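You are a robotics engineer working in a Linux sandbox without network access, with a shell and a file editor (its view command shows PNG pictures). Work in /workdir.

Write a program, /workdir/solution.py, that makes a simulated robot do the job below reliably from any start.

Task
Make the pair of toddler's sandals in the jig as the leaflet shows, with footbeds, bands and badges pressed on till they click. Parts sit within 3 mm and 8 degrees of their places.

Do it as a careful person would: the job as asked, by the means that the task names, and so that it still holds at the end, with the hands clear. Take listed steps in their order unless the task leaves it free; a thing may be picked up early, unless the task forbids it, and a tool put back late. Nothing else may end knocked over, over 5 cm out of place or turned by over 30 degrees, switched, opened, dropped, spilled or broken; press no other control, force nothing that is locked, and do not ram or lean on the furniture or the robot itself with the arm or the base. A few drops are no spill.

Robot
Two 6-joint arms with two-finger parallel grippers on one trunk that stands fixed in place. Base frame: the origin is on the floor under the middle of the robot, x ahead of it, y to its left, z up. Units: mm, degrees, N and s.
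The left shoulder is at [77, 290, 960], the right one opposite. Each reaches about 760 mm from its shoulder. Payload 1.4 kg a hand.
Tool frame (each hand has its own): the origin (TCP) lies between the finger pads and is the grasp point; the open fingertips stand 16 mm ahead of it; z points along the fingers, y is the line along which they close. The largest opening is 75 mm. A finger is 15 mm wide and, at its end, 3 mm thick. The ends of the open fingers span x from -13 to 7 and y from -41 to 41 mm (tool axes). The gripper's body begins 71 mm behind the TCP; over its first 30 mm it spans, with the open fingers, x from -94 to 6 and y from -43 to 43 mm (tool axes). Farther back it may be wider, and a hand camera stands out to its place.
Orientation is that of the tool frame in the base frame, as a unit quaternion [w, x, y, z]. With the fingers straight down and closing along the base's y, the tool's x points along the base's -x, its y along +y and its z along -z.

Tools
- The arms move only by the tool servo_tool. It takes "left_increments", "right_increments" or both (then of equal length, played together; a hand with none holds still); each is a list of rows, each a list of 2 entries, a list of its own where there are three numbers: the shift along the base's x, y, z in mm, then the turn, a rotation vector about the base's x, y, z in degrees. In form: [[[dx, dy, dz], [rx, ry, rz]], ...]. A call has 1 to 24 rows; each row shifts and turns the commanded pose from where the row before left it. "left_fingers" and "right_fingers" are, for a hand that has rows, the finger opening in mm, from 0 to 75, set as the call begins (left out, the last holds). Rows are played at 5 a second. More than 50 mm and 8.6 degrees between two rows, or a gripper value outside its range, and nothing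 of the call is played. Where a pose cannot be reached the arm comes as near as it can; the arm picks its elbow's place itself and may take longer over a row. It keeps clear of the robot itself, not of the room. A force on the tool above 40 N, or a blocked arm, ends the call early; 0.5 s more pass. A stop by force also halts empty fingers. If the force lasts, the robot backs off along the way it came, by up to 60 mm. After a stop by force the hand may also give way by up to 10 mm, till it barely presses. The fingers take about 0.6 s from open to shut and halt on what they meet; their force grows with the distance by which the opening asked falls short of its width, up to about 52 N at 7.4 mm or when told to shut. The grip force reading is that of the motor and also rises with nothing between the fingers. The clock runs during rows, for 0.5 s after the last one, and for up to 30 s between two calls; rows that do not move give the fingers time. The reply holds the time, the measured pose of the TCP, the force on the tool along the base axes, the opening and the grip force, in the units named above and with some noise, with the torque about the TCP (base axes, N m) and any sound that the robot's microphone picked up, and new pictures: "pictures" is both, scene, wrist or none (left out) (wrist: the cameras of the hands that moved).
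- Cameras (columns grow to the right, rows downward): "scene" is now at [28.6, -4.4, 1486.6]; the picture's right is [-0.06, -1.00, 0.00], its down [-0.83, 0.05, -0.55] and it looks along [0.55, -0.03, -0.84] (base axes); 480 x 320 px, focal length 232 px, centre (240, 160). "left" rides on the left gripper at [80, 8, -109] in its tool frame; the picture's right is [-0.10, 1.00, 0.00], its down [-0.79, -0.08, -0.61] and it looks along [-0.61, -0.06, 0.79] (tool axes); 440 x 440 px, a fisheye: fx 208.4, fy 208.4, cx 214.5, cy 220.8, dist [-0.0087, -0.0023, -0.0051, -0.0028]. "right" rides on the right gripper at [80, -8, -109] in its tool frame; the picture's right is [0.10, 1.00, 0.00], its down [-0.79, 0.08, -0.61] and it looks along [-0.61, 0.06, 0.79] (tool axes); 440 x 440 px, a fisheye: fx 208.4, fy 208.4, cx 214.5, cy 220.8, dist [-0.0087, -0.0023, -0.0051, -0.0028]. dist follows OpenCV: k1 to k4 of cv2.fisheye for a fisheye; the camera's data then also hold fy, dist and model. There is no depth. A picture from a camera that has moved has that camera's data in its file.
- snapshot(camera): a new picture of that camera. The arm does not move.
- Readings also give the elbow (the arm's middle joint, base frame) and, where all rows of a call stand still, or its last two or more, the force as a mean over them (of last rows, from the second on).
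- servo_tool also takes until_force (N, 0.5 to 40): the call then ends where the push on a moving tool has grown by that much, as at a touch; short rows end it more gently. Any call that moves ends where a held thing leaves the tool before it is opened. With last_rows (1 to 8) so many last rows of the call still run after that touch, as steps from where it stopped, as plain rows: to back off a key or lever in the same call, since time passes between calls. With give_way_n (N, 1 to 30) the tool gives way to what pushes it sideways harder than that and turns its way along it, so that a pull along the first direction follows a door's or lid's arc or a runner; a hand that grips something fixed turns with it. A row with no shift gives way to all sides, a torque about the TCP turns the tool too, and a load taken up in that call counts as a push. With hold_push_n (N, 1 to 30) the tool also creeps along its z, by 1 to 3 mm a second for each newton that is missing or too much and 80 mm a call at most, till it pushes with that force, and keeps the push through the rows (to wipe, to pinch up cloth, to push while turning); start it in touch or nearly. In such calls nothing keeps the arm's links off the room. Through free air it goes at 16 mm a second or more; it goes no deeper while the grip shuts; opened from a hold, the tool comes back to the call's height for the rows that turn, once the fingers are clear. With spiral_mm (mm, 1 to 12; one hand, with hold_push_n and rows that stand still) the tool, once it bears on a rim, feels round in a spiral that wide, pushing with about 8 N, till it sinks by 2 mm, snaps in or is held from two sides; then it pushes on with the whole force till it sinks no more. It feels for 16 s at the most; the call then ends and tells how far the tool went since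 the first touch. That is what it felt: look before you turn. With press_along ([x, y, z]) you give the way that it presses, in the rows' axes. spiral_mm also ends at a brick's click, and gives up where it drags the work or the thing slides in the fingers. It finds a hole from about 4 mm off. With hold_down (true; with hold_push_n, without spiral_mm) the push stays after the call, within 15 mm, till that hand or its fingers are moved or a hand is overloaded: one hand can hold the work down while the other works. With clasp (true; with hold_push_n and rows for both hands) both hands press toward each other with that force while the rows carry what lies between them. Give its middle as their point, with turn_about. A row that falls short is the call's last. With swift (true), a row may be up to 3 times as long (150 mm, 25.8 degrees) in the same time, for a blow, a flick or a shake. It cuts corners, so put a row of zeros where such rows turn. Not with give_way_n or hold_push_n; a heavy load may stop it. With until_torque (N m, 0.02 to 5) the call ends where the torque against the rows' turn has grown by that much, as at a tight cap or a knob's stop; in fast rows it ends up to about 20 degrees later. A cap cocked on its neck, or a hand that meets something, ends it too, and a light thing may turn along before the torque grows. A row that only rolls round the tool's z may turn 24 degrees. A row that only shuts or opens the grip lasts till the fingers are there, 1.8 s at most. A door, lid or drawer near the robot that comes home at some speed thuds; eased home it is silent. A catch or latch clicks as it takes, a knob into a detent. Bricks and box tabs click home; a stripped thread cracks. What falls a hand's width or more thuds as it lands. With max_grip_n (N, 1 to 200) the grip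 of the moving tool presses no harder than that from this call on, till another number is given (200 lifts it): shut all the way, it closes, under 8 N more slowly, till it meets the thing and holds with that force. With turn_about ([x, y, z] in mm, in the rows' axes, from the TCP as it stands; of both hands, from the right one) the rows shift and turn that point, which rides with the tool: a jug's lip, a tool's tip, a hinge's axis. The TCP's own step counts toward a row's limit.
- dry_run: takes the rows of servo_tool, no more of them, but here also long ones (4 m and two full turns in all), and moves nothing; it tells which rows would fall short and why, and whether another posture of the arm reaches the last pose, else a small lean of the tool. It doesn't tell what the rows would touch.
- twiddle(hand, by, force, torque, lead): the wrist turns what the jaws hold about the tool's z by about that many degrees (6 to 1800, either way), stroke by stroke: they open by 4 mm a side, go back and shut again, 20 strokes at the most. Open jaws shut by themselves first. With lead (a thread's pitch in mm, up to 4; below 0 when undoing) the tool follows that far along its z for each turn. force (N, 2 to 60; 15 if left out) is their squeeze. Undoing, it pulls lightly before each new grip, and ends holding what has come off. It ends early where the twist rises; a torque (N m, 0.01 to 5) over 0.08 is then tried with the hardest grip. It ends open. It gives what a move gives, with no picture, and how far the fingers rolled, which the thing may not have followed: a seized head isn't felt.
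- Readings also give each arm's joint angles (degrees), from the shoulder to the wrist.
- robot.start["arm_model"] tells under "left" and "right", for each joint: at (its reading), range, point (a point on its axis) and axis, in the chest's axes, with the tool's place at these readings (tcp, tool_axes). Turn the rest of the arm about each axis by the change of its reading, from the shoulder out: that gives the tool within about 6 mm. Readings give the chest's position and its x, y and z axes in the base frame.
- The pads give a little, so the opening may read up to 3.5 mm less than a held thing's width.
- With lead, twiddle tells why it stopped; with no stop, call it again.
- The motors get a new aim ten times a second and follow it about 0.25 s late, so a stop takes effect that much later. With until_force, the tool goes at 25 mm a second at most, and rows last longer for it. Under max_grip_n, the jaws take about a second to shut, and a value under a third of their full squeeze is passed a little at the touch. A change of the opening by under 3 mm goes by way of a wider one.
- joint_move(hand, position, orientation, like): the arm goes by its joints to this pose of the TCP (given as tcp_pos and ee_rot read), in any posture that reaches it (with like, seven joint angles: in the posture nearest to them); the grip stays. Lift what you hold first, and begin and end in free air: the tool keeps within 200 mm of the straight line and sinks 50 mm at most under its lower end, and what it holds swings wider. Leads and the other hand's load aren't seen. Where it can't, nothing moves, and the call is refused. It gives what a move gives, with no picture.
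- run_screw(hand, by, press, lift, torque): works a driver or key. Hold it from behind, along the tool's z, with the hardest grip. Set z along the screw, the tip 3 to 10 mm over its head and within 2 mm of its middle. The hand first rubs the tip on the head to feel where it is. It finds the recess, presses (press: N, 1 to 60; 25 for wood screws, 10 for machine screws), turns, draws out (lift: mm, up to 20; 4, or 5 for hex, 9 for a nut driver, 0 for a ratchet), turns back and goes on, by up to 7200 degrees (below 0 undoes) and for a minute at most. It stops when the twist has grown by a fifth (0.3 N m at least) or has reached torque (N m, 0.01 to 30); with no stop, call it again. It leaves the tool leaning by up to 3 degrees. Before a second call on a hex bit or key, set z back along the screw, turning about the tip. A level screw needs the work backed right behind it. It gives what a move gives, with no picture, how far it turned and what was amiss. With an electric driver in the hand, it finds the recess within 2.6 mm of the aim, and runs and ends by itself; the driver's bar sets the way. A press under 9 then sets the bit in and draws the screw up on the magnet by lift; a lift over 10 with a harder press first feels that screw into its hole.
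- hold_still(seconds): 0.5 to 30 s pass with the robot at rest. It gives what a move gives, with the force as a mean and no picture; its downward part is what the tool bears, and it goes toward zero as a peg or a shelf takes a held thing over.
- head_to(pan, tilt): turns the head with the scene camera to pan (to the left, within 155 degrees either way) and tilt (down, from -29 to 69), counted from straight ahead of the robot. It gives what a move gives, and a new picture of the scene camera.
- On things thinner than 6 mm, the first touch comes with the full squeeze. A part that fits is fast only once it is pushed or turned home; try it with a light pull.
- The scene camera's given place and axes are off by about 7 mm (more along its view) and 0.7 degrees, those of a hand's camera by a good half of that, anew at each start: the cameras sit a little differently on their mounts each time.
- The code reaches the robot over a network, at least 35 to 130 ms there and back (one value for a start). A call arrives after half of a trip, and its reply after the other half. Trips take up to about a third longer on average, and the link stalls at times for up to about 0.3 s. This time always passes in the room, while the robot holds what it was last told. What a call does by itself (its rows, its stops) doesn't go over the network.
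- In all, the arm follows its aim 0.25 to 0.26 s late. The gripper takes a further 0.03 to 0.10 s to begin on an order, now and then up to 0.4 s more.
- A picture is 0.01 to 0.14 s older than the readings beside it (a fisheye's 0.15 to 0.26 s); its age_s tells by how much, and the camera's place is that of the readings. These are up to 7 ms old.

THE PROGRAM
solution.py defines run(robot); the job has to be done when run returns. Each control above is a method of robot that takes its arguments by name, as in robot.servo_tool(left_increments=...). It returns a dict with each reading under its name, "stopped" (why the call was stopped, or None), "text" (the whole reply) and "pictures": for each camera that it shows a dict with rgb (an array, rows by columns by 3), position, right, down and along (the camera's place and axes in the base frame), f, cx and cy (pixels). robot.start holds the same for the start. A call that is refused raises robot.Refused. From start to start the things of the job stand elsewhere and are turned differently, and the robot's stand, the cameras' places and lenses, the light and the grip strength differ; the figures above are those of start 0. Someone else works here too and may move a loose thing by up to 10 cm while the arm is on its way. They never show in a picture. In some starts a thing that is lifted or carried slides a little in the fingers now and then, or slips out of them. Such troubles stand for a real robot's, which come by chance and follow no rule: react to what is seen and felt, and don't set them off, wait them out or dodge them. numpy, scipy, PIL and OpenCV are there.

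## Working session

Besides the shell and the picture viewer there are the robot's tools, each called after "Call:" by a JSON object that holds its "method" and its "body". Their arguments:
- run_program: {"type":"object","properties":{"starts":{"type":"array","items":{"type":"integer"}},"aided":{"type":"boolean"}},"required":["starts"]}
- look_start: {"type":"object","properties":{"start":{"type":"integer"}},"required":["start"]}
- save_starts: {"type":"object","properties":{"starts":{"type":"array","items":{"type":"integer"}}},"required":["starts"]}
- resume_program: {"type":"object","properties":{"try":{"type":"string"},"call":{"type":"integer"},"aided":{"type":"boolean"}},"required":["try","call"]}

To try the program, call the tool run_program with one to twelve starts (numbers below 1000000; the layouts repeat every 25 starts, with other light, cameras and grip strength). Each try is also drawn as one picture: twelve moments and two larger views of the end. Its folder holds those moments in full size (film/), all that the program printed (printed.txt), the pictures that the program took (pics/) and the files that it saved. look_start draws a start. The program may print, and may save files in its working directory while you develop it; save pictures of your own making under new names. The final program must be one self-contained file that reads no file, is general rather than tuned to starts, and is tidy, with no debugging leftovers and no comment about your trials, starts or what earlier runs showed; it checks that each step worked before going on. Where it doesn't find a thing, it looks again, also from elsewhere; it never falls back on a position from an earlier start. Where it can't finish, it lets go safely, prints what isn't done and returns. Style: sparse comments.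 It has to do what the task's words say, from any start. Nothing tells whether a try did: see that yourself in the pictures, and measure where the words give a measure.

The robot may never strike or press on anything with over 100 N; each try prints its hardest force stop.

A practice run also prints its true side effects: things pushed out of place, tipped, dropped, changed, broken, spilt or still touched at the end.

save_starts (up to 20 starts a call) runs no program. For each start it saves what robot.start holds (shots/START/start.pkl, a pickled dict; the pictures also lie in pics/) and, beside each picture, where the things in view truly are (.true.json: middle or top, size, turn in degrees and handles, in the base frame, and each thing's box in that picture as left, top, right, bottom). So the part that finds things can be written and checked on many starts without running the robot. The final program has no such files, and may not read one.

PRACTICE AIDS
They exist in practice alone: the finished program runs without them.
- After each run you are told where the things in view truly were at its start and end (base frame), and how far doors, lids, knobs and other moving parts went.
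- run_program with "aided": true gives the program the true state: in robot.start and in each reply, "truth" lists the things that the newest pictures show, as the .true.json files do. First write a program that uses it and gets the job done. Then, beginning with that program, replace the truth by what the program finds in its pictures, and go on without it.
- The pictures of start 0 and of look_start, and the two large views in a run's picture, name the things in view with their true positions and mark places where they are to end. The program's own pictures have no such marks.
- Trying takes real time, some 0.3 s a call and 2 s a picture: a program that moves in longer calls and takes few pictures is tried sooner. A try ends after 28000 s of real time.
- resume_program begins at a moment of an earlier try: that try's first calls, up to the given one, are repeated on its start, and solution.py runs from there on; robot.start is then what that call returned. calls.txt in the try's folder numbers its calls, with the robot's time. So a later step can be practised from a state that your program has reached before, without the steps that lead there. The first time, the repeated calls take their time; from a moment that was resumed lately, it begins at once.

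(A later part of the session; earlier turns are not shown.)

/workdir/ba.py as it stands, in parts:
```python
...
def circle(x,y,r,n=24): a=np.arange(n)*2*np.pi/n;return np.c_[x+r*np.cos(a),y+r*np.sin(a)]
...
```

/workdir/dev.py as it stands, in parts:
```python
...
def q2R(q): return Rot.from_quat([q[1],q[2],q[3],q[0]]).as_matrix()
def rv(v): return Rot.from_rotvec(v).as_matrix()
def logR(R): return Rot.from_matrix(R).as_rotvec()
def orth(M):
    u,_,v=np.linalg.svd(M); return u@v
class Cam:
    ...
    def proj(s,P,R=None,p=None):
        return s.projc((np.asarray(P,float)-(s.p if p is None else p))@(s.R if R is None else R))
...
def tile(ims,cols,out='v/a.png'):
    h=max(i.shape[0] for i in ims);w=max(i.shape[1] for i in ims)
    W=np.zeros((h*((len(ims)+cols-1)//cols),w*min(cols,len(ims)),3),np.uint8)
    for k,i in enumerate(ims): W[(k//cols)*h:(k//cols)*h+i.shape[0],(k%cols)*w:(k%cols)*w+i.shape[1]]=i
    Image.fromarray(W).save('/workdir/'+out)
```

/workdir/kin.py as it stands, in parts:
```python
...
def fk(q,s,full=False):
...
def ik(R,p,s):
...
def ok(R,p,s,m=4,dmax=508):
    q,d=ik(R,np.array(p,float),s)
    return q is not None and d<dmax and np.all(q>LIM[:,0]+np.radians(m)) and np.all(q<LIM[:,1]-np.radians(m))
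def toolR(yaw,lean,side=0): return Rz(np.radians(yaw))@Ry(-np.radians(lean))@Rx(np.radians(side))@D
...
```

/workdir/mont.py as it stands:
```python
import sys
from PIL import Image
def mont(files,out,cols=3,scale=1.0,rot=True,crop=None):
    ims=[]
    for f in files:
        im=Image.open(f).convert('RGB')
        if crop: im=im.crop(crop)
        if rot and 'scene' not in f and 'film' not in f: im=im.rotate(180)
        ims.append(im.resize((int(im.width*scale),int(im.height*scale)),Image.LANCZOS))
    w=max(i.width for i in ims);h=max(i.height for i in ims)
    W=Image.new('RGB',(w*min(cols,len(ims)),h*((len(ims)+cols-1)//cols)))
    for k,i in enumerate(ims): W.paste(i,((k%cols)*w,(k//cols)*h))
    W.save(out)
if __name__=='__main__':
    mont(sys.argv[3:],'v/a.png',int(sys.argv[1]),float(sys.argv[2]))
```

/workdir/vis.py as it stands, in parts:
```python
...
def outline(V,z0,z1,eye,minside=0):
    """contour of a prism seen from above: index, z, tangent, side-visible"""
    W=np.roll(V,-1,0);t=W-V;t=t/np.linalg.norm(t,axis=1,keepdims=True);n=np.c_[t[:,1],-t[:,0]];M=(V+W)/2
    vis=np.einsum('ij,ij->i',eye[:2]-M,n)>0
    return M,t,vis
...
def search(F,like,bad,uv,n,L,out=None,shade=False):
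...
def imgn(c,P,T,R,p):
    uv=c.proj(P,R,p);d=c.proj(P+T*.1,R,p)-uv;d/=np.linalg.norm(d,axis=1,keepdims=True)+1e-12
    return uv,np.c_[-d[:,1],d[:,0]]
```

```bash
cd /workdir
cat > t5.py <<'E'
from dev import *
from kin import *
np.set_printoptions(precision=2,suppress=True,linewidth=170)
L=[o for o in pickle.load(open('runs/006_start2/log.pkl','rb')) if o['tag'] in('h','r')]
prev=None
for o in L[:40]+L[52:64]:
    h=o['hand'];s=1 if h=='left' else -1
    q=ik(q2R(o[h+'_ee_rot']),np.array(o[h+'_tcp_pos']),s)[0];qc=ik(o['cmd'][1],o['cmd'][0],s)[0]
    if prev is not None:print(o['tag'],'dcmd',np.degrees(qc-prev[0]).round(1),'lag',np.degrees(qc-q),np.array(o[h+'_tcp_pos'])-o['cmd'][0])
    prev=(qc,q)
E
python3 t5.py | tr -s ' '
```

```text
h dcmd [-1. 2.6 -4.2 1.6 -0.3 -1. ] lag [-0.2 0.13 0.23 -0.06 -0.28 -0.61] [ 0.7 -1.8 2. ]
h dcmd [ 0.8 -2.1 3.4 -1.3 0.3 0.8] lag [ 0.01 -0.24 0.48 -0.78 -0.05 0.09] [-0.6 0.7 0. ]
h dcmd [ 0.2 -0.5 0.8 -0.3 0.1 0.2] lag [-0.01 -0.2 0.61 -1.03 0.01 0.19] [-0.9 0.6 0.7]
h dcmd [ 0.2 -0.5 0.8 -0.3 0.1 0.2] lag [-0.02 -0.09 -0. -0.38 0.09 0.29] [-1.7 0.8 -0.9]
h dcmd [ 0.9 -2. 3.2 -1.1 0.3 0.8] lag [ 0.07 -0.01 -0.08 -0.41 0.38 0.33] [-2.1 0.9 -0.7]
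h dcmd [-0.9 2. -3.2 1.1 -0.3 -0.8] lag [ 0.11 0.17 0.1 -0.09 0.15 -0.14] [ 0.7 -0.1 1.6]
h dcmd [-0.2 0.5 -0.8 0.3 -0.1 -0.2] lag [-0.01 0.12 0.11 0.05 0.07 -0.24] [ 0.8 -1. 1.4]
h dcmd [-1.8 -1.5 2.4 -1. -0.6 -1.7] lag [-0.02 -0.46 0.59 -0.69 -0.26 -0.36] [-0.1 0.4 -1. ]
h dcmd [ 1.4 1.2 -1.9 0.8 0.5 1.4] lag [ 0.05 -0.2 0.37 0.03 0.21 0.27] [ 1.6 -1. 0.3]
h dcmd [ 0.4 0.3 -0.5 0.2 0.1 0.3] lag [ 0.11 -0.07 0.12 0.33 0.41 0.3 ] [ 1.6 -1.1 0.3]
h dcmd [ 0.4 0.3 -0.5 0.2 0.1 0.3] lag [-0.02 -0.04 -0.15 0.43 0.3 0.19] [ 0.2 -1.1 -0.7]
h dcmd [ 1.4 1.3 -2.1 0.9 0.5 1.3] lag [ 0.03 0.1 -0.39 0.57 0.41 0.22] [-0.2 -0.8 -0.7]
h dcmd [-1.4 -1.3 2.1 -0.9 -0.5 -1.3] lag [ 0.06 -0.06 -0.48 0.05 0.02 -0.21] [-2.3 1.7 -2.6]
h dcmd [-0.4 -0.3 0.5 -0.2 -0.1 -0.3] lag [ 0.08 -0.29 -0.22 -0.02 -0.08 -0.17] [-1.4 1.7 -3.1]
h dcmd [ 0. -1.4 -1.5 2.9 0. 0. ] lag [ 0.04 -0.32 -0.14 0.3 -0.11 -0.18] [ 0.1 0.5 -2.7]
h dcmd [ 0. 1.1 1.3 -2.3 0. 0. ] lag [ 0.08 0.27 -0.19 -0.19 0.01 -0.16] [-0.9 1.1 0.9]
h dcmd [ 0. 0.3 0.3 -0.6 0. 0. ] lag [-0. 0.19 -0.03 -0.32 -0.12 -0.22] [-0.8 0.7 1. ]
h dcmd [ 0. 0.3 0.3 -0.6 0. 0. ] lag [ 0.08 -0.03 0.23 -0.35 -0.11 -0.25] [0.3 0.7 0.6]
h dcmd [ 0. 1.2 1.1 -2.3 0. 0. ] lag [ 0.01 0.25 -0.19 -0.22 -0.12 -0.21] [-1.1 1. 0.8]
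h dcmd [ 0. -1.2 -1.1 2.3 0. 0. ] lag [-0.1 -0.16 -0.25 0.24 -0.14 -0.2 ] [-1. 0. -2.1]
h dcmd [ 0. -0.3 -0.3 0.6 0. 0. ] lag [-0.09 -0.19 -0.22 0.39 -0.07 -0.2 ] [-0.4 -0.5 -2.1]
h dcmd [ 0.4 0.3 -0.7 1.3 3.4 9.8] lag [ 0.07 -0.09 0.06 0.21 0.39 0.5 ] [ 0.6 -0.7 -0.3]
h dcmd [-0.4 -0.3 0.7 -1.3 -3.4 -9.8] lag [ 0.06 -0.14 0.02 -0.26 -0.02 -0.2 ] [-0.9 1. -1.1]
h dcmd [-0.4 -0.1 0.2 -0.5 -3.5 -9.8] lag [-0.04 -0.1 -0.05 -0.22 -0.22 -0.5 ] [-1.3 0.7 -1.1]
h dcmd [ 0.4 0.1 -0.2 0.5 3.5 9.8] lag [ 0.17 -0.05 0.08 -0.27 0.41 0.32] [-0.5 0.7 -0.2]
r dcmd [ 2.6 3.5 -4. -7.5 -2.4 -42.3] lag [-0.16 0.08 0.04 -0.26 -0.58 -0.52] [-0.7 0.47 0.7 ]
r dcmd [-26.9 -18.6 16.8 -0. -5.6 63.6] lag [ 0.21 -0.38 0.39 -0.24 0. 0.4 ] [ 0.97 1.68 -0.96]
r dcmd [ 24.4 7.6 -1.9 6.4 0.2 -63.3] lag [-0.11 -0.1 0.03 0.35 0.08 -0.44] [ 0.47 -1.74 -0.33]
r dcmd [ -8.6 19.2 -34.3 19.3 6.2 74.9] lag [ 0.01 -0.34 0.56 -0.12 0.29 0.26] [ 1.26 -1.22 -0.01]
r dcmd [ -19. -14.5 4.9 22.8 -16.8 -104.8] lag [ 0.08 -0.39 0.35 0. -0.28 -0.59] [ 1.06 1.08 -1. ]
r dcmd [ 20. 27.7 -33.9 11.2 15.3 134. ] lag [ 0.11 -1.22 2.29 0.07 0.23 0.15] [ 7.01 -2.77 -0.56]
r dcmd [ -21.8 -39. 56. -9.6 -28.5 -154.6] lag [-0.27 -0.46 -0.05 0.89 -0.37 -0.87] [ 2.08 -0.43 -3.31]
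r dcmd [ 31.1 9.6 -4.2 -35.3 24.7 164.4] lag [ 0. -0.38 0.47 0.04 0.57 0.07] [ 0.79 -2.4 0.17]
r dcmd [ 1.7 30.5 -47.3 38.5 9.1 -32.2] lag [ 0.03 -2.07 3.75 -2.05 0.29 -0.64] [ 2.75 -3.08 -0.58]
r dcmd [ -34.6 -57. 81.6 -42.6 -24. -148.9] lag [-0.77 -0.07 -0.11 1.17 -0.9 -1.52] [ 2.81 -1.44 -0.01]
r dcmd [ 6.5 8.7 -11.4 -7.8 18.8 48.3] lag [-0.34 -0.17 -0.35 0.53 -0.03 -0.06] [-0.29 -2.11 -2.19]
r dcmd [ 4. 32.1 -53.1 55.4 3.2 87.8] lag [-0.25 -0.64 0.64 -0.15 -0.09 -0.1 ] [ 1.23 -1.67 -1.81]
r dcmd [ -3.5 -3.3 23.7 -56.9 18.1 -29.8] lag [-0.42 -1.15 1.57 -1.61 -0. -1.03] [ 0.29 -4.27 -3.17]
r dcmd [-12.2 -28.3 16.5 31.3 -34.2 -17.9] lag [-0.5 -0.41 0.06 0.34 -0.61 -0.85] [ 1.28 -1.42 -1.99]
h dcmd [ 46.8 34.7 -31.4 -14.9 19.4 30.6] lag [-0.36 0.19 0.56 -1.27 -0.47 -0.8 ] [-2.7 0.6 3.5]
h dcmd [-1.2 2.7 -4.9 2. -0.4 -1.1] lag [-0.23 0.34 0.45 -0.76 -0.48 -0.61] [-0.6 0.9 4.6]
h dcmd [ 0.9 -2.2 4. -1.7 0.3 0.9] lag [-0.17 -0.16 0.63 -1.2 -0.31 -0.08] [-1.9 -0.8 1. ]
h dcmd [ 0.2 -0.5 0.9 -0.4 0.1 0.2] lag [-0.19 -0.38 1.07 -1.47 -0.16 -0.13] [-1.7 0.2 1.2]
h dcmd [ 0.2 -0.5 0.9 -0.4 0.1 0.2] lag [-0.04 -0.28 0.73 -1.21 -0.11 0.01] [-1.3 -1.1 0.5]
h dcmd [ 1. -2. 3.6 -1.4 0.3 0.9] lag [ 0.1 -0.33 0.95 -1.34 0.22 0.22] [-0.6 -1. 1.1]
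h dcmd [-1. 2. -3.6 1.4 -0.3 -0.9] lag [-0.06 0.16 0.72 -0.75 -0.05 -0.39] [0.5 1.3 4.3]
h dcmd [-0.2 0.5 -0.9 0.4 -0.1 -0.2] lag [-0.1 0.15 0.77 -0.81 -0.07 -0.43] [0.3 1.6 4.5]
h dcmd [ 1.3 2.5 -4.5 2.2 0.4 1.3] lag [ 0.09 0.07 0.97 -0.89 0.05 0.09] [1.6 0.5 4.8]
h dcmd [-1.1 -2. 3.7 -1.8 -0.3 -1. ] lag [-0.16 -0.34 1.11 -1.65 -0.14 -0.45] [-2. -0.1 1.6]
h dcmd [-0.3 -0.5 0.9 -0.4 -0.1 -0.3] lag [-0.04 -0.44 1.14 -1.47 -0.18 -0.43] [-0.7 -0.5 1. ]
h dcmd [-0.3 -0.5 0.9 -0.4 -0.1 -0.3] lag [-0.09 -0.37 1.05 -1.35 -0.26 -0.46] [-0.7 -0.2 1.2]
```

```bash
cd /workdir; cat > rob.py <<'E'
from dev import *
from kin import *
np.set_printoptions(precision=2,suppress=True,linewidth=170)
LOG=[]
class H:
    def __init__(s,robot,n):
        s.r=robot;s.n=n;s.s=1 if n=='left' else -1;s.read(robot.start);s.p,s.R=s.mp,s.mR
    def read(s,o):
        s.o=o;s.mp=np.array(o[s.n+'_tcp_pos']);s.mR=q2R(o[s.n+'_ee_rot']);s.F=np.array(o[s.n+'_force']);s.w=o[s.n+'_width']
    def play(s,rows,pic=None,w=None,tag='',say=False,**k):
        if w is not None:k[s.n+'_fingers']=w
        while rows:
            a={s.n+'_increments':[[list(map(float,d)),list(map(float,v))] for d,v in rows[:24]]}
            for d,v in rows[:24]:s.p=s.p+d;s.R=rv(np.radians(v))@s.R
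            rows=rows[24:]
            if pic and not rows:a['pictures']=pic
            o=s.r.servo_tool(**a,**k);s.read(o)
            if 'now the measured' in o['text'] or 'out of reach' in o['text']:s.p,s.R=s.mp,s.mR
            ex=[l for l in o['text'].split('\n') if not l.startswith(('left_','right_','time_s','chest','head pan','left joints allow','right joints allow','pictures','stops so'))]
            if ex or say:print(tag,o['time_s'],s.mp,'d',s.mp-s.p,'F',s.F,o.get(s.n+'_mean force',''),'w',s.w,o[s.n+'_gripper_force'],*ex)
            if o['stopped']:break
        o['hand']=s.n;o['cmd']=(s.p,s.R);o['tag']=tag;LOG.append(o)
        return o
    def go(s,p,R=None,pic=None,step=35,still=2,**k):
        if R is None:R=s.R
        p=np.array(p,float)
        if not ok(R,p,s.s,1,513): print('skip',p);return None
        d=p-s.p; v=np.degrees(logR(R@s.R.T));Z=np.zeros(3)
        if np.linalg.norm(v)<20 and np.linalg.norm(d)<160:
            n=int(max(1,np.ceil(np.linalg.norm(d)/step),np.ceil(np.linalg.norm(v)/7)));rows=[(d/n,v/n)]*n
        else:
            q0=ik(s.R,s.p,s.s)[0];q1=ik(R,p,s.s)[0]
            for n in range(1,99):
                T=[(s.R,s.p)]+[fk(q0+(q1-q0)*t,s.s) for t in np.arange(1,n+1)/n]
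                T=[(a,np.r_[b[:2],max(b[2],min(p[2],s.p[2]))]) for a,b in T]
                rows=[(b[1]-a[1],np.degrees(logR(b[0]@a[0].T))) for a,b in zip(T,T[1:])]
                if all(np.linalg.norm(a)<step and np.linalg.norm(b)<8 for a,b in rows):break
        return s.play(rows+[(Z,Z)]*still,pic,**k)
    def rel(s,d,**k):return s.go(s.p+d,**k)
    def cam(s,c,R,**k):
        return s.go(np.array(c)-R@np.array([80,8*s.s,-109]),R,**k)
E
cat > solution.py <<'E'
import sys; sys.path.insert(0,'/workdir')
from rob import *
def run(robot):
    L=H(robot,'left');Rr=H(robot,'right');Z=np.zeros(3)
    Rr.go([230,-420,960],toolR(0,0))
    L.go([430,100,830],toolR(0,15),say=True,still=0,tag='big')
    for i in range(6):L.play([(Z,Z)],say=True,tag='wait')
    for ax in (0,1,2):
        for d in (1,1,1,1,-1,-1,-1,-1,-1,-1,1,1):
            p=L.mp;L.rel(np.eye(3)[ax]*d,still=0);print(ax,d,L.mp-p,L.mp-L.p)
    L.go([430,50,780],toolR(0,15),w=0,say=True,tag='over')
    L.go([430,50,745],step=4,until_force=4,say=True,tag='touch')
    for i in range(9):L.rel([0,0,-2],say=True,tag='push')
    for i in range(5):L.rel([0,0,5],say=True,tag='up')
    L.play([(Z,Z)]*5,hold_push_n=10,say=True,tag='hp10')
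    L.play([(Z,Z)]*3,say=True,tag='after')
    L.play([(Z,Z)]*5,hold_push_n=30,say=True,tag='hp30')
    L.play([(Z,Z)]*3,say=True,tag='after')
    L.rel([0,0,60],say=True,tag='lift')
    L.go([400,100,950],toolR(0,0),w=75)
    Rr.cam([380,-170,1010],toolR(90,75),pic='wrist',tag='side')
    L.go([400,100,950],toolR(90,0));robot.snapshot(camera='right')
    L.go([400,100,950],toolR(0,0),w=0);robot.snapshot(camera='right')
    Rr.go([230,-420,960],toolR(0,0))
    for w in (0,20,40,60,75):L.go([480,50,950],toolR(0,50),w=w,pic='wrist',tag='fing',still=4,say=True)
    pickle.dump(LOG,open('log.pkl','wb'))
E
```

```text
(no output)
```

Call:
{"method": "run_program", "body": {"starts": [2]}}

```text
start 2: the program ran to its end; ended at 96 s after 77 calls; force stops 0; side effects: none; picture: runs/007_start2/film.png
truly, at the start (base frame, mm): left sandal sole middle [468.0, 232.0, 752.0], turned -85.0 degrees; heel cushion middle [548.0, 502.0, 748.0], turned -72.0 degrees; squeaker middle [260.0, 288.0, 748.0], turned -100.0 degrees; light module middle [433.0, 500.0, 748.0], turned -66.0 degrees; right sandal sole middle [502.0, -167.0, 752.0], turned 64.0 degrees; heel cushion middle [248.0, -322.0, 748.0], turned 178.0 degrees; squeaker middle [265.0, -123.0, 748.0], turned 127.0 degrees; light module middle [288.0, -74.0, 748.0], turned -94.0 degrees; left sandal footbed middle [443.0, 390.0, 747.0], turned -106.0 degrees; orange low sandal band middle [315.0, 497.0, 763.0], turned -176.0 degrees; teal high sandal band middle [244.0, 342.0, 769.0], turned -11.0 degrees; yellow star badge middle [265.0, 19.0, 759.0], turned -90.0 degrees; right sandal footbed middle [527.0, -328.0, 747.0], turned 113.0 degrees; teal low sandal band middle [282.0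, 205.0, 763.0], turned 15.0 degrees; orange high sandal band middle [267.0, -387.0, 769.0], turned -153.0 degrees; purple flower badge middle [265.0, 80.0, 759.0], turned -90.0 degrees
truly, at the end (base frame, mm): left sandal sole middle [468.0, 232.0, 752.0], turned -85.0 degrees; heel cushion middle [548.0, 502.0, 748.0], turned -72.0 degrees; squeaker middle [260.0, 288.0, 748.0], turned -100.0 degrees; light module middle [433.0, 500.0, 748.0], turned -66.0 degrees; right sandal sole middle [502.0, -167.0, 752.0], turned 64.0 degrees; heel cushion middle [248.0, -322.0, 748.0], turned 178.0 degrees; squeaker middle [265.0, -123.0, 748.0], turned 127.0 degrees; light module middle [288.0, -74.0, 748.0], turned -94.0 degrees; left sandal footbed middle [443.0, 390.0, 747.0], turned -106.0 degrees; orange low sandal band middle [315.0, 497.0, 763.0], turned -176.0 degrees; teal high sandal band middle [244.0, 342.0, 769.0], turned -11.0 degrees; yellow star badge middle [265.0, 19.0, 759.0], turned -90.0 degrees; right sandal footbed middle [527.0, -328.0, 747.0], turned 113.0 degrees; teal low sandal band middle [282.0, 205.0, 763.0], turned 15.0 degrees; orange high sandal band middle [267.0, -387.0, 769.0], turned -153.0 degrees; purple flower badge middle [265.0, 80.0, 759.0], turned -90.0 degrees
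 the tool changed by as much as was asked; the commanded pose now lies on the row's line, as far along as the tool got
push 44.9 [429.2  50.1 773.2] d [-0.8  0.1 30.2] F [ 2.3 -2.7  5.6] [2.62, -2.04, 5.93] w 0.0 35.9
push 46.3 [429.1  50.1 772.3] d [-0.9  0.1 31.3] F [-2.3  1.3  7.7] [-3.01, 2.25, 7.25] w 0.0 35.8
push 47.6 [429.   50.1 772.1] d [-1.   0.1 33.1] F [-2.6  2.2  9.2] [-2.52, 1.4, 8.91] w 0.0 35.6
push 48.8 [428.7  50.  771.8] d [-1.3  0.  34.8] F [-1.1  1.2 11.9] [-1.54, 0.8, 11.17] w 0.0 35.7
push 50.0 [428.9  50.2 771.2] d [-1.1  0.2 36.2] F [-0.3  1.  15.6] [-2.13, 1.58, 14.59] w 0.0 35.4
push 51.2 [428.7  50.2 770.6] d [-1.3  0.2 37.6] F [-0.7 -0.5 18.9] [-0.85, 0.78, 18.81] w 0.0 35.8
push 52.4 [428.9  50.5 770.3] d [-1.1  0.5 39.3] F [-4.   2.4 21. ] [-3.38, 1.96, 20.26] w 0.0 35.4
push 53.6 [428.3  50.4 769.8] d [-1.7  0.4 40.8] F [-0.8 -0.1 24.2] [-0.83, 0.38, 24.87] w 0.0 35.9
push 54.9 [428.4  50.7 769.3] d [-1.6  0.7 42.3] F [-2.4  0.1 26.2] [-2.89, 1.37, 26.98] w 0.0 35.3
up 56.1 [429.2  51.6 770.5] d [-0.8  1.6 38.5] F [ 0.  -1.3 20.7] [-0.14, -0.81, 19.66] w 0.0 35.7
up 57.3 [429.5  50.8 771.4] d [-0.5  0.8 34.4] F [-3.1  1.7 13.2] [-3.42, 1.86, 12.49] w 0.0 35.6
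up 58.5 [429.7  50.7 772.6] d [-0.3  0.7 30.6] F [-4.1  2.4  5.6] [-3.8, 2.65, 4.33] w 0.0 35.3
up 59.8 [430.   50.1 774.4] d [ 0.   0.1 27.4] F [-1.3  1.6 -0.3] [-1.39, 1.04, -0.72] w 0.0 35.9
up 61.0 [429.6  49.8 777.9] d [-0.4 -0.2 25.9] F [ 0.8 -0.4 -1.5] [-0.18, 0.29, -1.76] w 0.0 35.7
hp10 62.6 [431.1  50.5 771.6] d [ 1.1  0.5 19.6] F [-4.6  1.6 12.2] [-3.43, 1.85, 6.72] w 0.0 35.8
after 63.9 [431.2  50.5 771.6] d [ 1.2  0.5 19.6] F [-4.1  1.5 10.8] [-4.28, 1.55, 11.58] w 0.0 35.2
hp30 65.5 [430.7  51.7 768.2] d [ 0.7  1.7 16.2] F [-4.7  0.4 28.5] [-4.46, 1.28, 25.41] w 0.0 35.2
after 66.7 [430.8  51.6 768.4] d [ 0.8  1.6 16.4] F [-3.9  0.4 29.5] [-4.52, 0.98, 29.48] w 0.0 35.7
lift 68.1 [435.3  49.9 812.4] d [ 5.3 -0.1  0.4] F [ 1.6 -1.  -0.7] [1.54, -1.13, -1.2] w 0.0 35.3
fing 88.6 [486.   50.3 949.1] d [ 6.   0.3 -0.9] F [ 2.2 -2.6  0.6] [2.71, -2.27, -0.08] w 0.0 35.8
fing 90.4 [486.   50.1 949.4] d [ 6.   0.1 -0.6] F [ 1.6 -0.6 -0.4] [1.65, -1.24, -0.61] w 20.1 0.1
fing 92.2 [485.9  51.  949.5] d [ 5.9  1.  -0.5] F [ 3.2 -2.1  0.3] [2.23, -2.0, -0.18] w 39.9 0.1
fing 94.0 [486.5  51.6 949.7] d [ 6.5  1.6 -0.3] F [ 2.5 -2.6  0.1] [2.28, -2.35, 0.11] w 60.0 0.1
fing 95.9 [485.7  50.3 949.6] d [ 5.7  0.3 -0.4] F [ 2.4 -1.5  0.2] [2.48, -1.85, 0.33] w 75.0 0.1
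```

```bash
cd /workdir; head -62 runs/007_start2/printed.txt | tr -s ' '; python3 mont.py 4 1.1 $(ls runs/007_start2/pics/*.png | tail -8)
```

```text
big 6.0 [427.5 98.8 831.4] d [-2.5 -1.2 1.4] F [0.4 0.1 0.4] w 75.0 0.0
wait 6.8 [427.2 98.6 829.8] d [-2.8 -1.4 -0.2] F [ 1.5 -1. -0.5] [2.25, -1.01, 0.11] w 75.0 0.2
wait 7.6 [427.2 98.7 829.8] d [-2.8 -1.3 -0.2] F [ 2. -0.7 0.4] [1.79, -1.07, 0.61] w 75.0 0.1
wait 8.5 [427.2 98.7 829.8] d [-2.8 -1.3 -0.2] F [ 2.1 -0.4 0. ] [1.79, -0.6, 0.0] w 75.0 0.1
wait 9.3 [427.2 98.7 829.7] d [-2.8 -1.3 -0.3] F [ 1.1 -0.4 0. ] [1.44, -0.86, 0.48] w 75.0 0.0
wait 10.1 [427.1 98.7 829.7] d [-2.9 -1.3 -0.3] F [ 1.7 -0.2 0.9] [1.43, -0.41, 0.14] w 75.0 0.1
wait 10.9 [427.1 98.7 829.7] d [-2.9 -1.3 -0.3] F [ 1. -1. -0.3] [1.46, -0.42, 0.07] w 75.0 0.0
0 1 [ 3.3 -0.6 1.7] [-0.6 -1.9 1.4]
0 1 [ 0.9 0.1 -0.6] [-0.7 -1.8 0.8]
0 1 [ 1.6 0.1 -0.3] [-0.1 -1.7 0.5]
0 1 [ 0.9 0. -0.3] [-0.2 -1.7 0.2]
0 -1 [-1.1 0.6 -0.8] [-0.3 -1.1 -0.6]
0 -1 [-2. 0.5 -1. ] [-1.3 -0.6 -1.6]
0 -1 [-1.3 -0.2 -0.5] [-1.6 -0.8 -2.1]
0 -1 [-0.6 0.8 0.7] [-1.2 0. -1.4]
0 -1 [-1.4 0.5 -1.2] [-1.6 0.5 -2.6]
0 -1 [-0.5 0.2 0.9] [-1.1 0.7 -1.7]
0 1 [0.2 0.2 0.1] [-1.9 0.9 -1.6]
0 1 [ 2.2 -1.3 1.6] [-0.7 -0.4 -0. ]
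1 1 [1. 1. 0.4] [ 0.3 -0.4 0.4]
1 1 [-0.7 0.9 -0.6] [-0.4 -0.5 -0.2]
1 1 [-0.5 0.2 -0.3] [-0.9 -1.3 -0.5]
1 1 [-0.4 1.8 -0.9] [-1.3 -0.5 -1.4]
1 -1 [ 0.2 -0.8 0.3] [-1.1 -0.3 -1.1]
1 -1 [ 0.3 -1.5 0.6] [-0.8 -0.8 -0.5]
1 -1 [ 0.7 -0.4 0.4] [-0.1 -0.2 -0.1]
1 -1 [ 0.2 -1.9 0.6] [ 0.1 -1.1 0.5]
1 -1 [ 0. -0.1 0.1] [ 0.1 -0.2 0.6]
1 -1 [-0.9 -1.3 0.5] [-0.8 -0.5 1.1]
1 1 [ 0.1 -0.1 0. ] [-0.7 -1.6 1.1]
1 1 [0.6 0.9 0. ] [-0.1 -1.7 1.1]
2 1 [0.5 0.9 0.1] [ 0.4 -0.8 0.2]
2 1 [0.2 0. 0.5] [ 0.6 -0.8 -0.3]
2 1 [-0.1 -0.3 0.3] [ 0.5 -1.1 -1. ]
2 1 [-1.1 0.2 0.5] [-0.6 -0.9 -1.5]
2 -1 [-0.1 0.2 -0.3] [-0.7 -0.7 -0.8]
2 -1 [ 0.5 0.5 -0.4] [-0.2 -0.2 -0.2]
2 -1 [ 0.2 0.3 -0.2] [0. 0.1 0.6]
2 -1 [-0.6 -0.5 -0.2] [-0.6 -0.4 1.4]
2 -1 [ 0.6 0.4 -1.2] [0. 0. 1.2]
2 -1 [-0.2 -0.2 -1.2] [-0.2 -0.2 1. ]
2 1 [-1.3 0.8 -0.6] [-1.5 0.6 -0.6]
2 1 [ 1.5 -1.5 1.3] [ 0. -0.9 -0.3]
over 42.2 [429.8 50.8 782. ] d [-0.2 0.8 2. ] F [-2.7 1.4 0.5] [-2.49, 2.14, 0.75] w 0.0 35.5
touch 43.7 [429.7 50.3 773.6] d [-0.3 0.3 28.6] F [0.2 0.1 1.6] w 0.0 35.5 stopped in row 4 (left hand): the force on the tool changed by as much as was asked; the commanded pose now lies on the row's line, as far along as the tool got
push 44.9 [429.2 50.1 773.2] d [-0.8 0.1 30.2] F [ 2.3 -2.7 5.6] [2.62, -2.04, 5.93] w 0.0 35.9
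push 46.3 [429.1 50.1 772.3] d [-0.9 0.1 31.3] F [-2.3 1.3 7.7] [-3.01, 2.25, 7.25] w 0.0 35.8
push 47.6 [429. 50.1 772.1] d [-1. 0.1 33.1] F [-2.6 2.2 9.2] [-2.52, 1.4, 8.91] w 0.0 35.6
push 48.8 [428.7 50. 771.8] d [-1.3 0. 34.8] F [-1.1 1.2 11.9] [-1.54, 0.8, 11.17] w 0.0 35.7
push 50.0 [428.9 50.2 771.2] d [-1.1 0.2 36.2] F [-0.3 1. 15.6] [-2.13, 1.58, 14.59] w 0.0 35.4
push 51.2 [428.7 50.2 770.6] d [-1.3 0.2 37.6] F [-0.7 -0.5 18.9] [-0.85, 0.78, 18.81] w 0.0 35.8
push 52.4 [428.9 50.5 770.3] d [-1.1 0.5 39.3] F [-4. 2.4 21. ] [-3.38, 1.96, 20.26] w 0.0 35.4
push 53.6 [428.3 50.4 769.8] d [-1.7 0.4 40.8] F [-0.8 -0.1 24.2] [-0.83, 0.38, 24.87] w 0.0 35.9
push 54.9 [428.4 50.7 769.3] d [-1.6 0.7 42.3] F [-2.4 0.1 26.2] [-2.89, 1.37, 26.98] w 0.0 35.3
up 56.1 [429.2 51.6 770.5] d [-0.8 1.6 38.5] F [ 0. -1.3 20.7] [-0.14, -0.81, 19.66] w 0.0 35.7
up 57.3 [429.5 50.8 771.4] d [-0.5 0.8 34.4] F [-3.1 1.7 13.2] [-3.42, 1.86, 12.49] w 0.0 35.6
up 58.5 [429.7 50.7 772.6] d [-0.3 0.7 30.6] F [-4.1 2.4 5.6] [-3.8, 2.65, 4.33] w 0.0 35.3
up 59.8 [430. 50.1 774.4] d [ 0. 0.1 27.4] F [-1.3 1.6 -0.3] [-1.39, 1.04, -0.72] w 0.0 35.9
up 61.0 [429.6 49.8 777.9] d [-0.4 -0.2 25.9] F [ 0.8 -0.4 -1.5] [-0.18, 0.29, -1.76] w 0.0 35.7
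hp10 62.6 [431.1 50.5 771.6] d [ 1.1 0.5 19.6] F [-4.6 1.6 12.2] [-3.43, 1.85, 6.72] w 0.0 35.8
after 63.9 [431.2 50.5 771.6] d [ 1.2 0.5 19.6] F [-4.1 1.5 10.8] [-4.28, 1.55, 11.58] w 0.0 35.2
hp30 65.5 [430.7 51.7 768.2] d [ 0.7 1.7 16.2] F [-4.7 0.4 28.5] [-4.46, 1.28, 25.41] w 0.0 35.2
```

View /workdir/v/a.png

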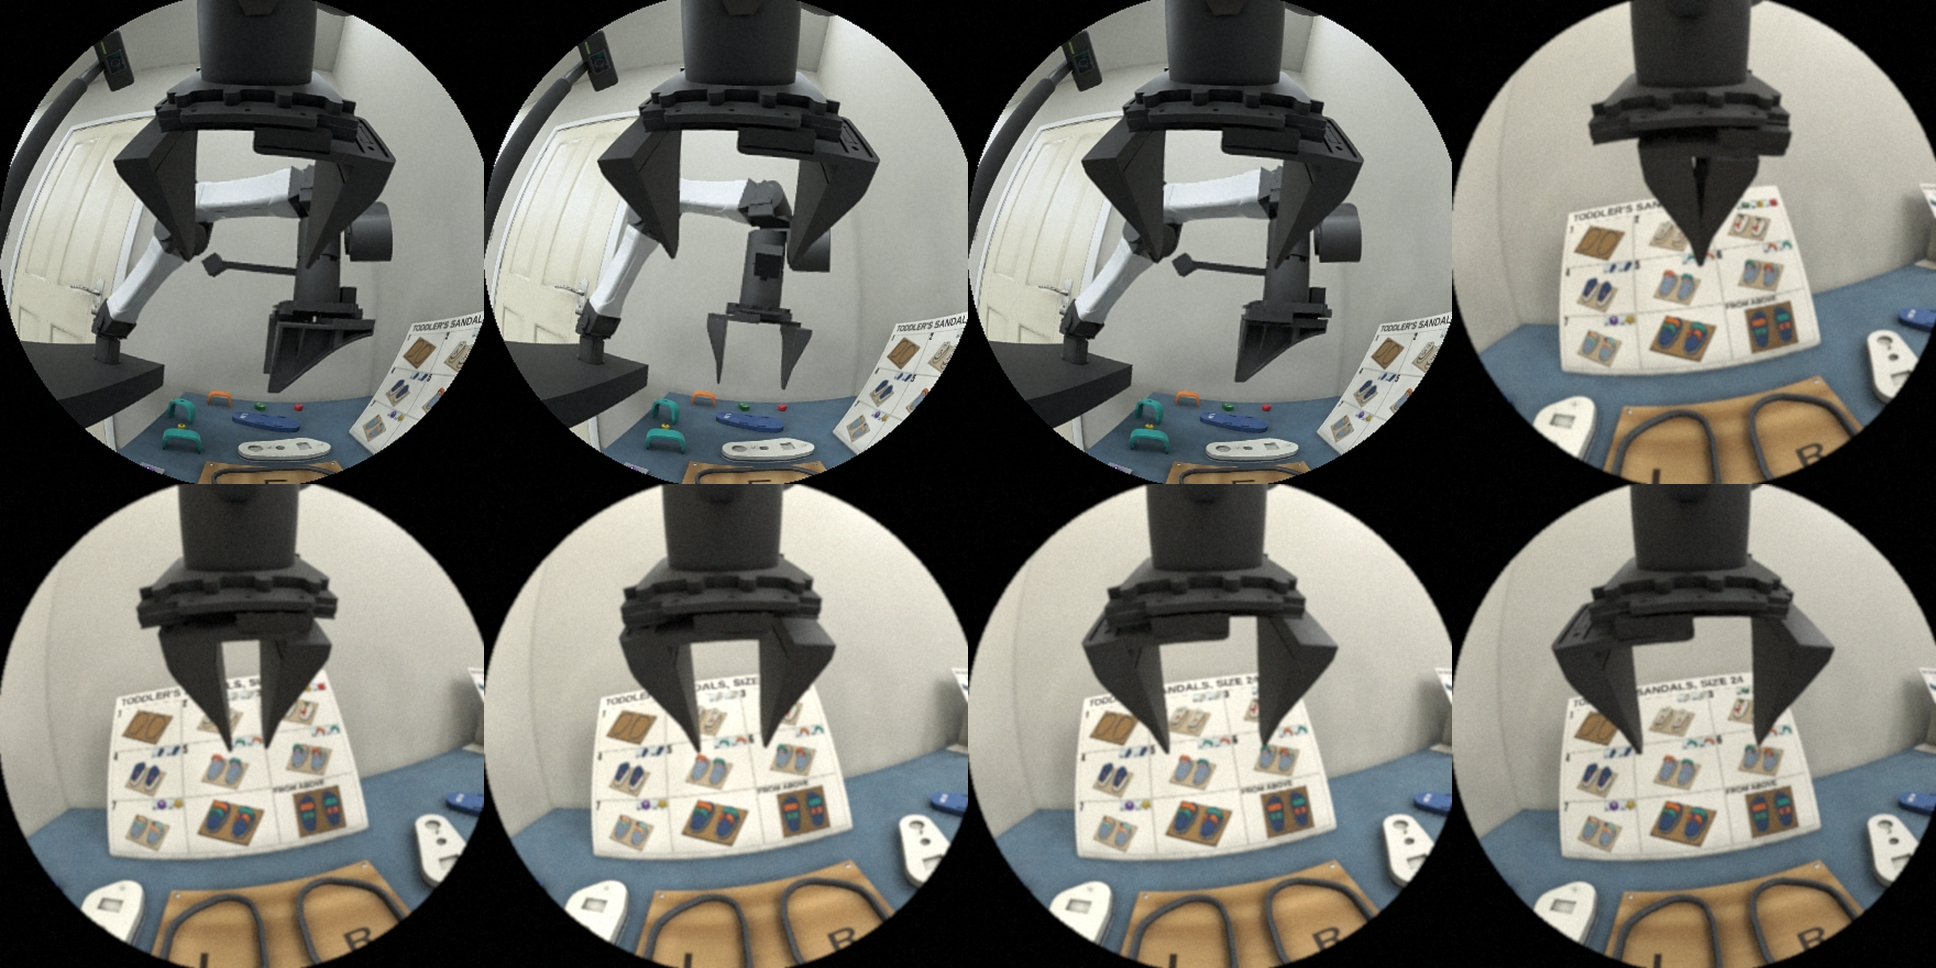

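```bash
cd /workdir
cat > fing.py <<'E'
from vis import *
np.set_printoptions(precision=2,suppress=True,linewidth=170)
C=[];NM={1:[],-1:[]}
def add(o,h,key):
    c=Cam(o['pictures'][h]);c.s=1 if h=='left' else -1;Rt=q2R(o[h+'_ee_rot']);c.R=Rt.T@c.R;c.p=Rt.T@(c.p-o[h+'_tcp_pos']);c.w=o[h+'_width'];c.key=key
    c.F=cv2.GaussianBlur(c.img.astype(np.float32),(0,0),.6);r,g,b=c.F.transpose(2,0,1);c.K=np.clip((110-c.F.max(2))/25,0,1)*np.clip(1.6-abs(b-r)/(g+10)*5,0,1);NM[c.s].append((c.R,c.p));C.append(c)
for s in list(range(27))+[50]:
    S=pickle.load(open(f'shots/{s}/start.pkl','rb'))
    for h in ('left','right'):add(S,h,(s,h))
for o in pickle.load(open('runs/007_start2/log.pkl','rb')):
    if o['tag']=='fing' and o['left_width']>5:
        for k in range(3):add(o,'left',(2,'left'))
NOM={s:(orth(np.mean([a for a,b in v[:28]],0)),np.mean([b for a,b in v[:28]],0)) for s,v in NM.items()};print(NOM[1][0].T.round(4).tolist(),NOM[1][1],NOM[-1][0].T.round(4).tolist(),NOM[-1][1])
keys=sorted({c.key for c in C});M={k:np.zeros(6) for k in keys}
# chain: inner far edge up to the tip, then the outer edge
g0=np.array([[-55,0,-27],[-28,0,0],[-10,0,15],[5,0,16],[5,3,16],[6,8,-2],[6,14,-20],[6,20,-38]],float);g=g0.copy()
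sg=np.array([[8,1,.01],[8,1,.01],[3,1,1],[2,.5,1],[2,1,1],[4,4,.01],[4,4,.01],[4,4,.01]]).ravel()
NS=[12,8,2,1,8,8,8]
def chain(g,w):
    P=np.vstack([a+(b-a)*((np.arange(n)+.5)/n)[:,None] for a,b,n in zip(g,g[1:],NS)]);T=np.vstack([np.tile(b-a,(n,1)) for a,b,n in zip(g,g[1:],NS)]);T=T/np.linalg.norm(T,axis=1)[:,None]
    P=P+[0,w/2,0];return np.r_[P,P*[1,-1,1]],np.r_[T,-T*[1,-1,1]]
pose=lambda c,m:(rv(np.radians(m[:3]))@NOM[c.s][0],NOM[c.s][1]+m[3:])
sm=np.array([.3,.3,.3,2.5,2.5,2.5]);Z=np.zeros((440,440),np.float32)
for it,Ls in enumerate((12,10,8,6,4,3,2,2,2)):
    n_=24+6*len(keys);H=np.diag(np.r_[1/sg**2,np.tile(1/sm**2,len(keys))]);b=np.r_[(g0-g).ravel()/sg**2,np.concatenate([-M[k]/sm**2 for k in keys])];res=[]
    for c in C:
        m=M[c.key];P,T=chain(g,c.w);uv,n=imgn(c,P,T,*pose(c,m));n=n*np.sign(n[5]@(uv[5]-uv[38]));d,ok_,_=search(c.F,c.K,Z,uv,n,Ls);mm=uv+n*d[:,None]
        f=lambda g,m:np.einsum('ij,ij->i',c.proj(chain(g,c.w)[0],*pose(c,m))-mm,n);r=f(g,m);J=np.zeros((len(r),n_))
        for i in range(24):J[:,i]=(f(g+np.eye(24)[i].reshape(8,3)*.01,m)-r)/.01
        k=24+6*keys.index(c.key)
        for i in range(6):J[:,k+i]=(f(g,m+np.eye(6)[i]*.01)-r)/.01
        w=ok_/(1+(r/(Ls/6))**2)/.4**2;H+=J.T@(w[:,None]*J);b-=J.T@(w*r);res.append(np.where(ok_,r,np.nan));c.uv=uv
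    x=np.linalg.solve(H,b);g=g+x[:24].reshape(8,3)
    for i,k in enumerate(keys):M[k]=M[k]+x[24+6*i:30+6*i]
    print(it,np.nanmedian(abs(np.array(res))),np.isfinite(res).mean())
print(g);print(np.nanmedian(res,0)[:47]);A=np.array(list(M.values()));print(A.mean(0),A.std(0),M[(2,'left')],M[(2,'right')])
ims=[]
for c in (C[0],C[5],C[56],C[59]):
    im=cv2.resize(c.img,None,fx=3,fy=3,interpolation=cv2.INTER_CUBIC)
    for u in c.uv:cv2.circle(im,tuple(np.int32((u*3+1)*8)),10,(255,0,0),-1,cv2.LINE_AA,3)
    ims.append(im[540:1000,260:1080])
tile(ims,2)
E
python3 fing.py 2>&1 | grep -v Warn
```

```text
[[-0.0974, 0.9952, 0.0002], [-0.7871, -0.0769, -0.6121], [-0.6091, -0.0598, 0.7908]] [  80.11    7.82 -108.79] [[0.097, 0.9953, 0.0001], [-0.7871, 0.0768, -0.612], [-0.6092, 0.0593, 0.7908]] [  80.07   -7.85 -110.04]
0 3.197939947207055 0.9547872340425532
1 0.37549388780632004 0.9627659574468085
2 0.18202210217446652 0.9612015018773467
3 0.1743302345245846 0.958072590738423
4 0.1645625680660687 0.9491551939924906
5 0.1561502814265181 0.9441489361702128
6 0.15012812614235566 0.9344493116395495
7 0.14591719209948 0.9339799749687109
8 0.14508114754945495 0.934136420525657
[[-43.91   1.98 -27.  ]
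 [-19.71   0.37   0.  ]
 [ -5.85   0.41  16.43]
 [  4.38   0.4   16.27]
 [  6.55   2.33  15.31]
 [  4.4    6.74  -2.  ]
 [  7.34   9.17 -20.  ]
 [  5.78  18.71 -38.  ]]
[-0.04 -0.07 -0.06 -0.05 -0.08 -0.09 -0.03  0.   -0.03  0.    0.02  0.01 -0.03 -0.08 -0.1  -0.03 -0.   -0.03  0.02  0.05  0.01  0.04  0.05  0.18 -0.01 -0.04 -0.09 -0.15
 -0.25 -0.3  -0.37 -0.3  -0.05  0.24  0.39  0.44  0.29  0.07 -0.15 -0.27 -0.27 -0.12 -0.11 -0.07 -0.04  0.04  0.03]
[-0.1  -0.01 -0.05 -0.11 -0.57 -0.1 ] [0.2  0.16 0.15 3.13 1.56 3.65] [-0.19  0.22 -0.19  1.19 -0.33 -0.76] [-0.11 -0.09 -0.14  2.95 -0.26  0.59]
```

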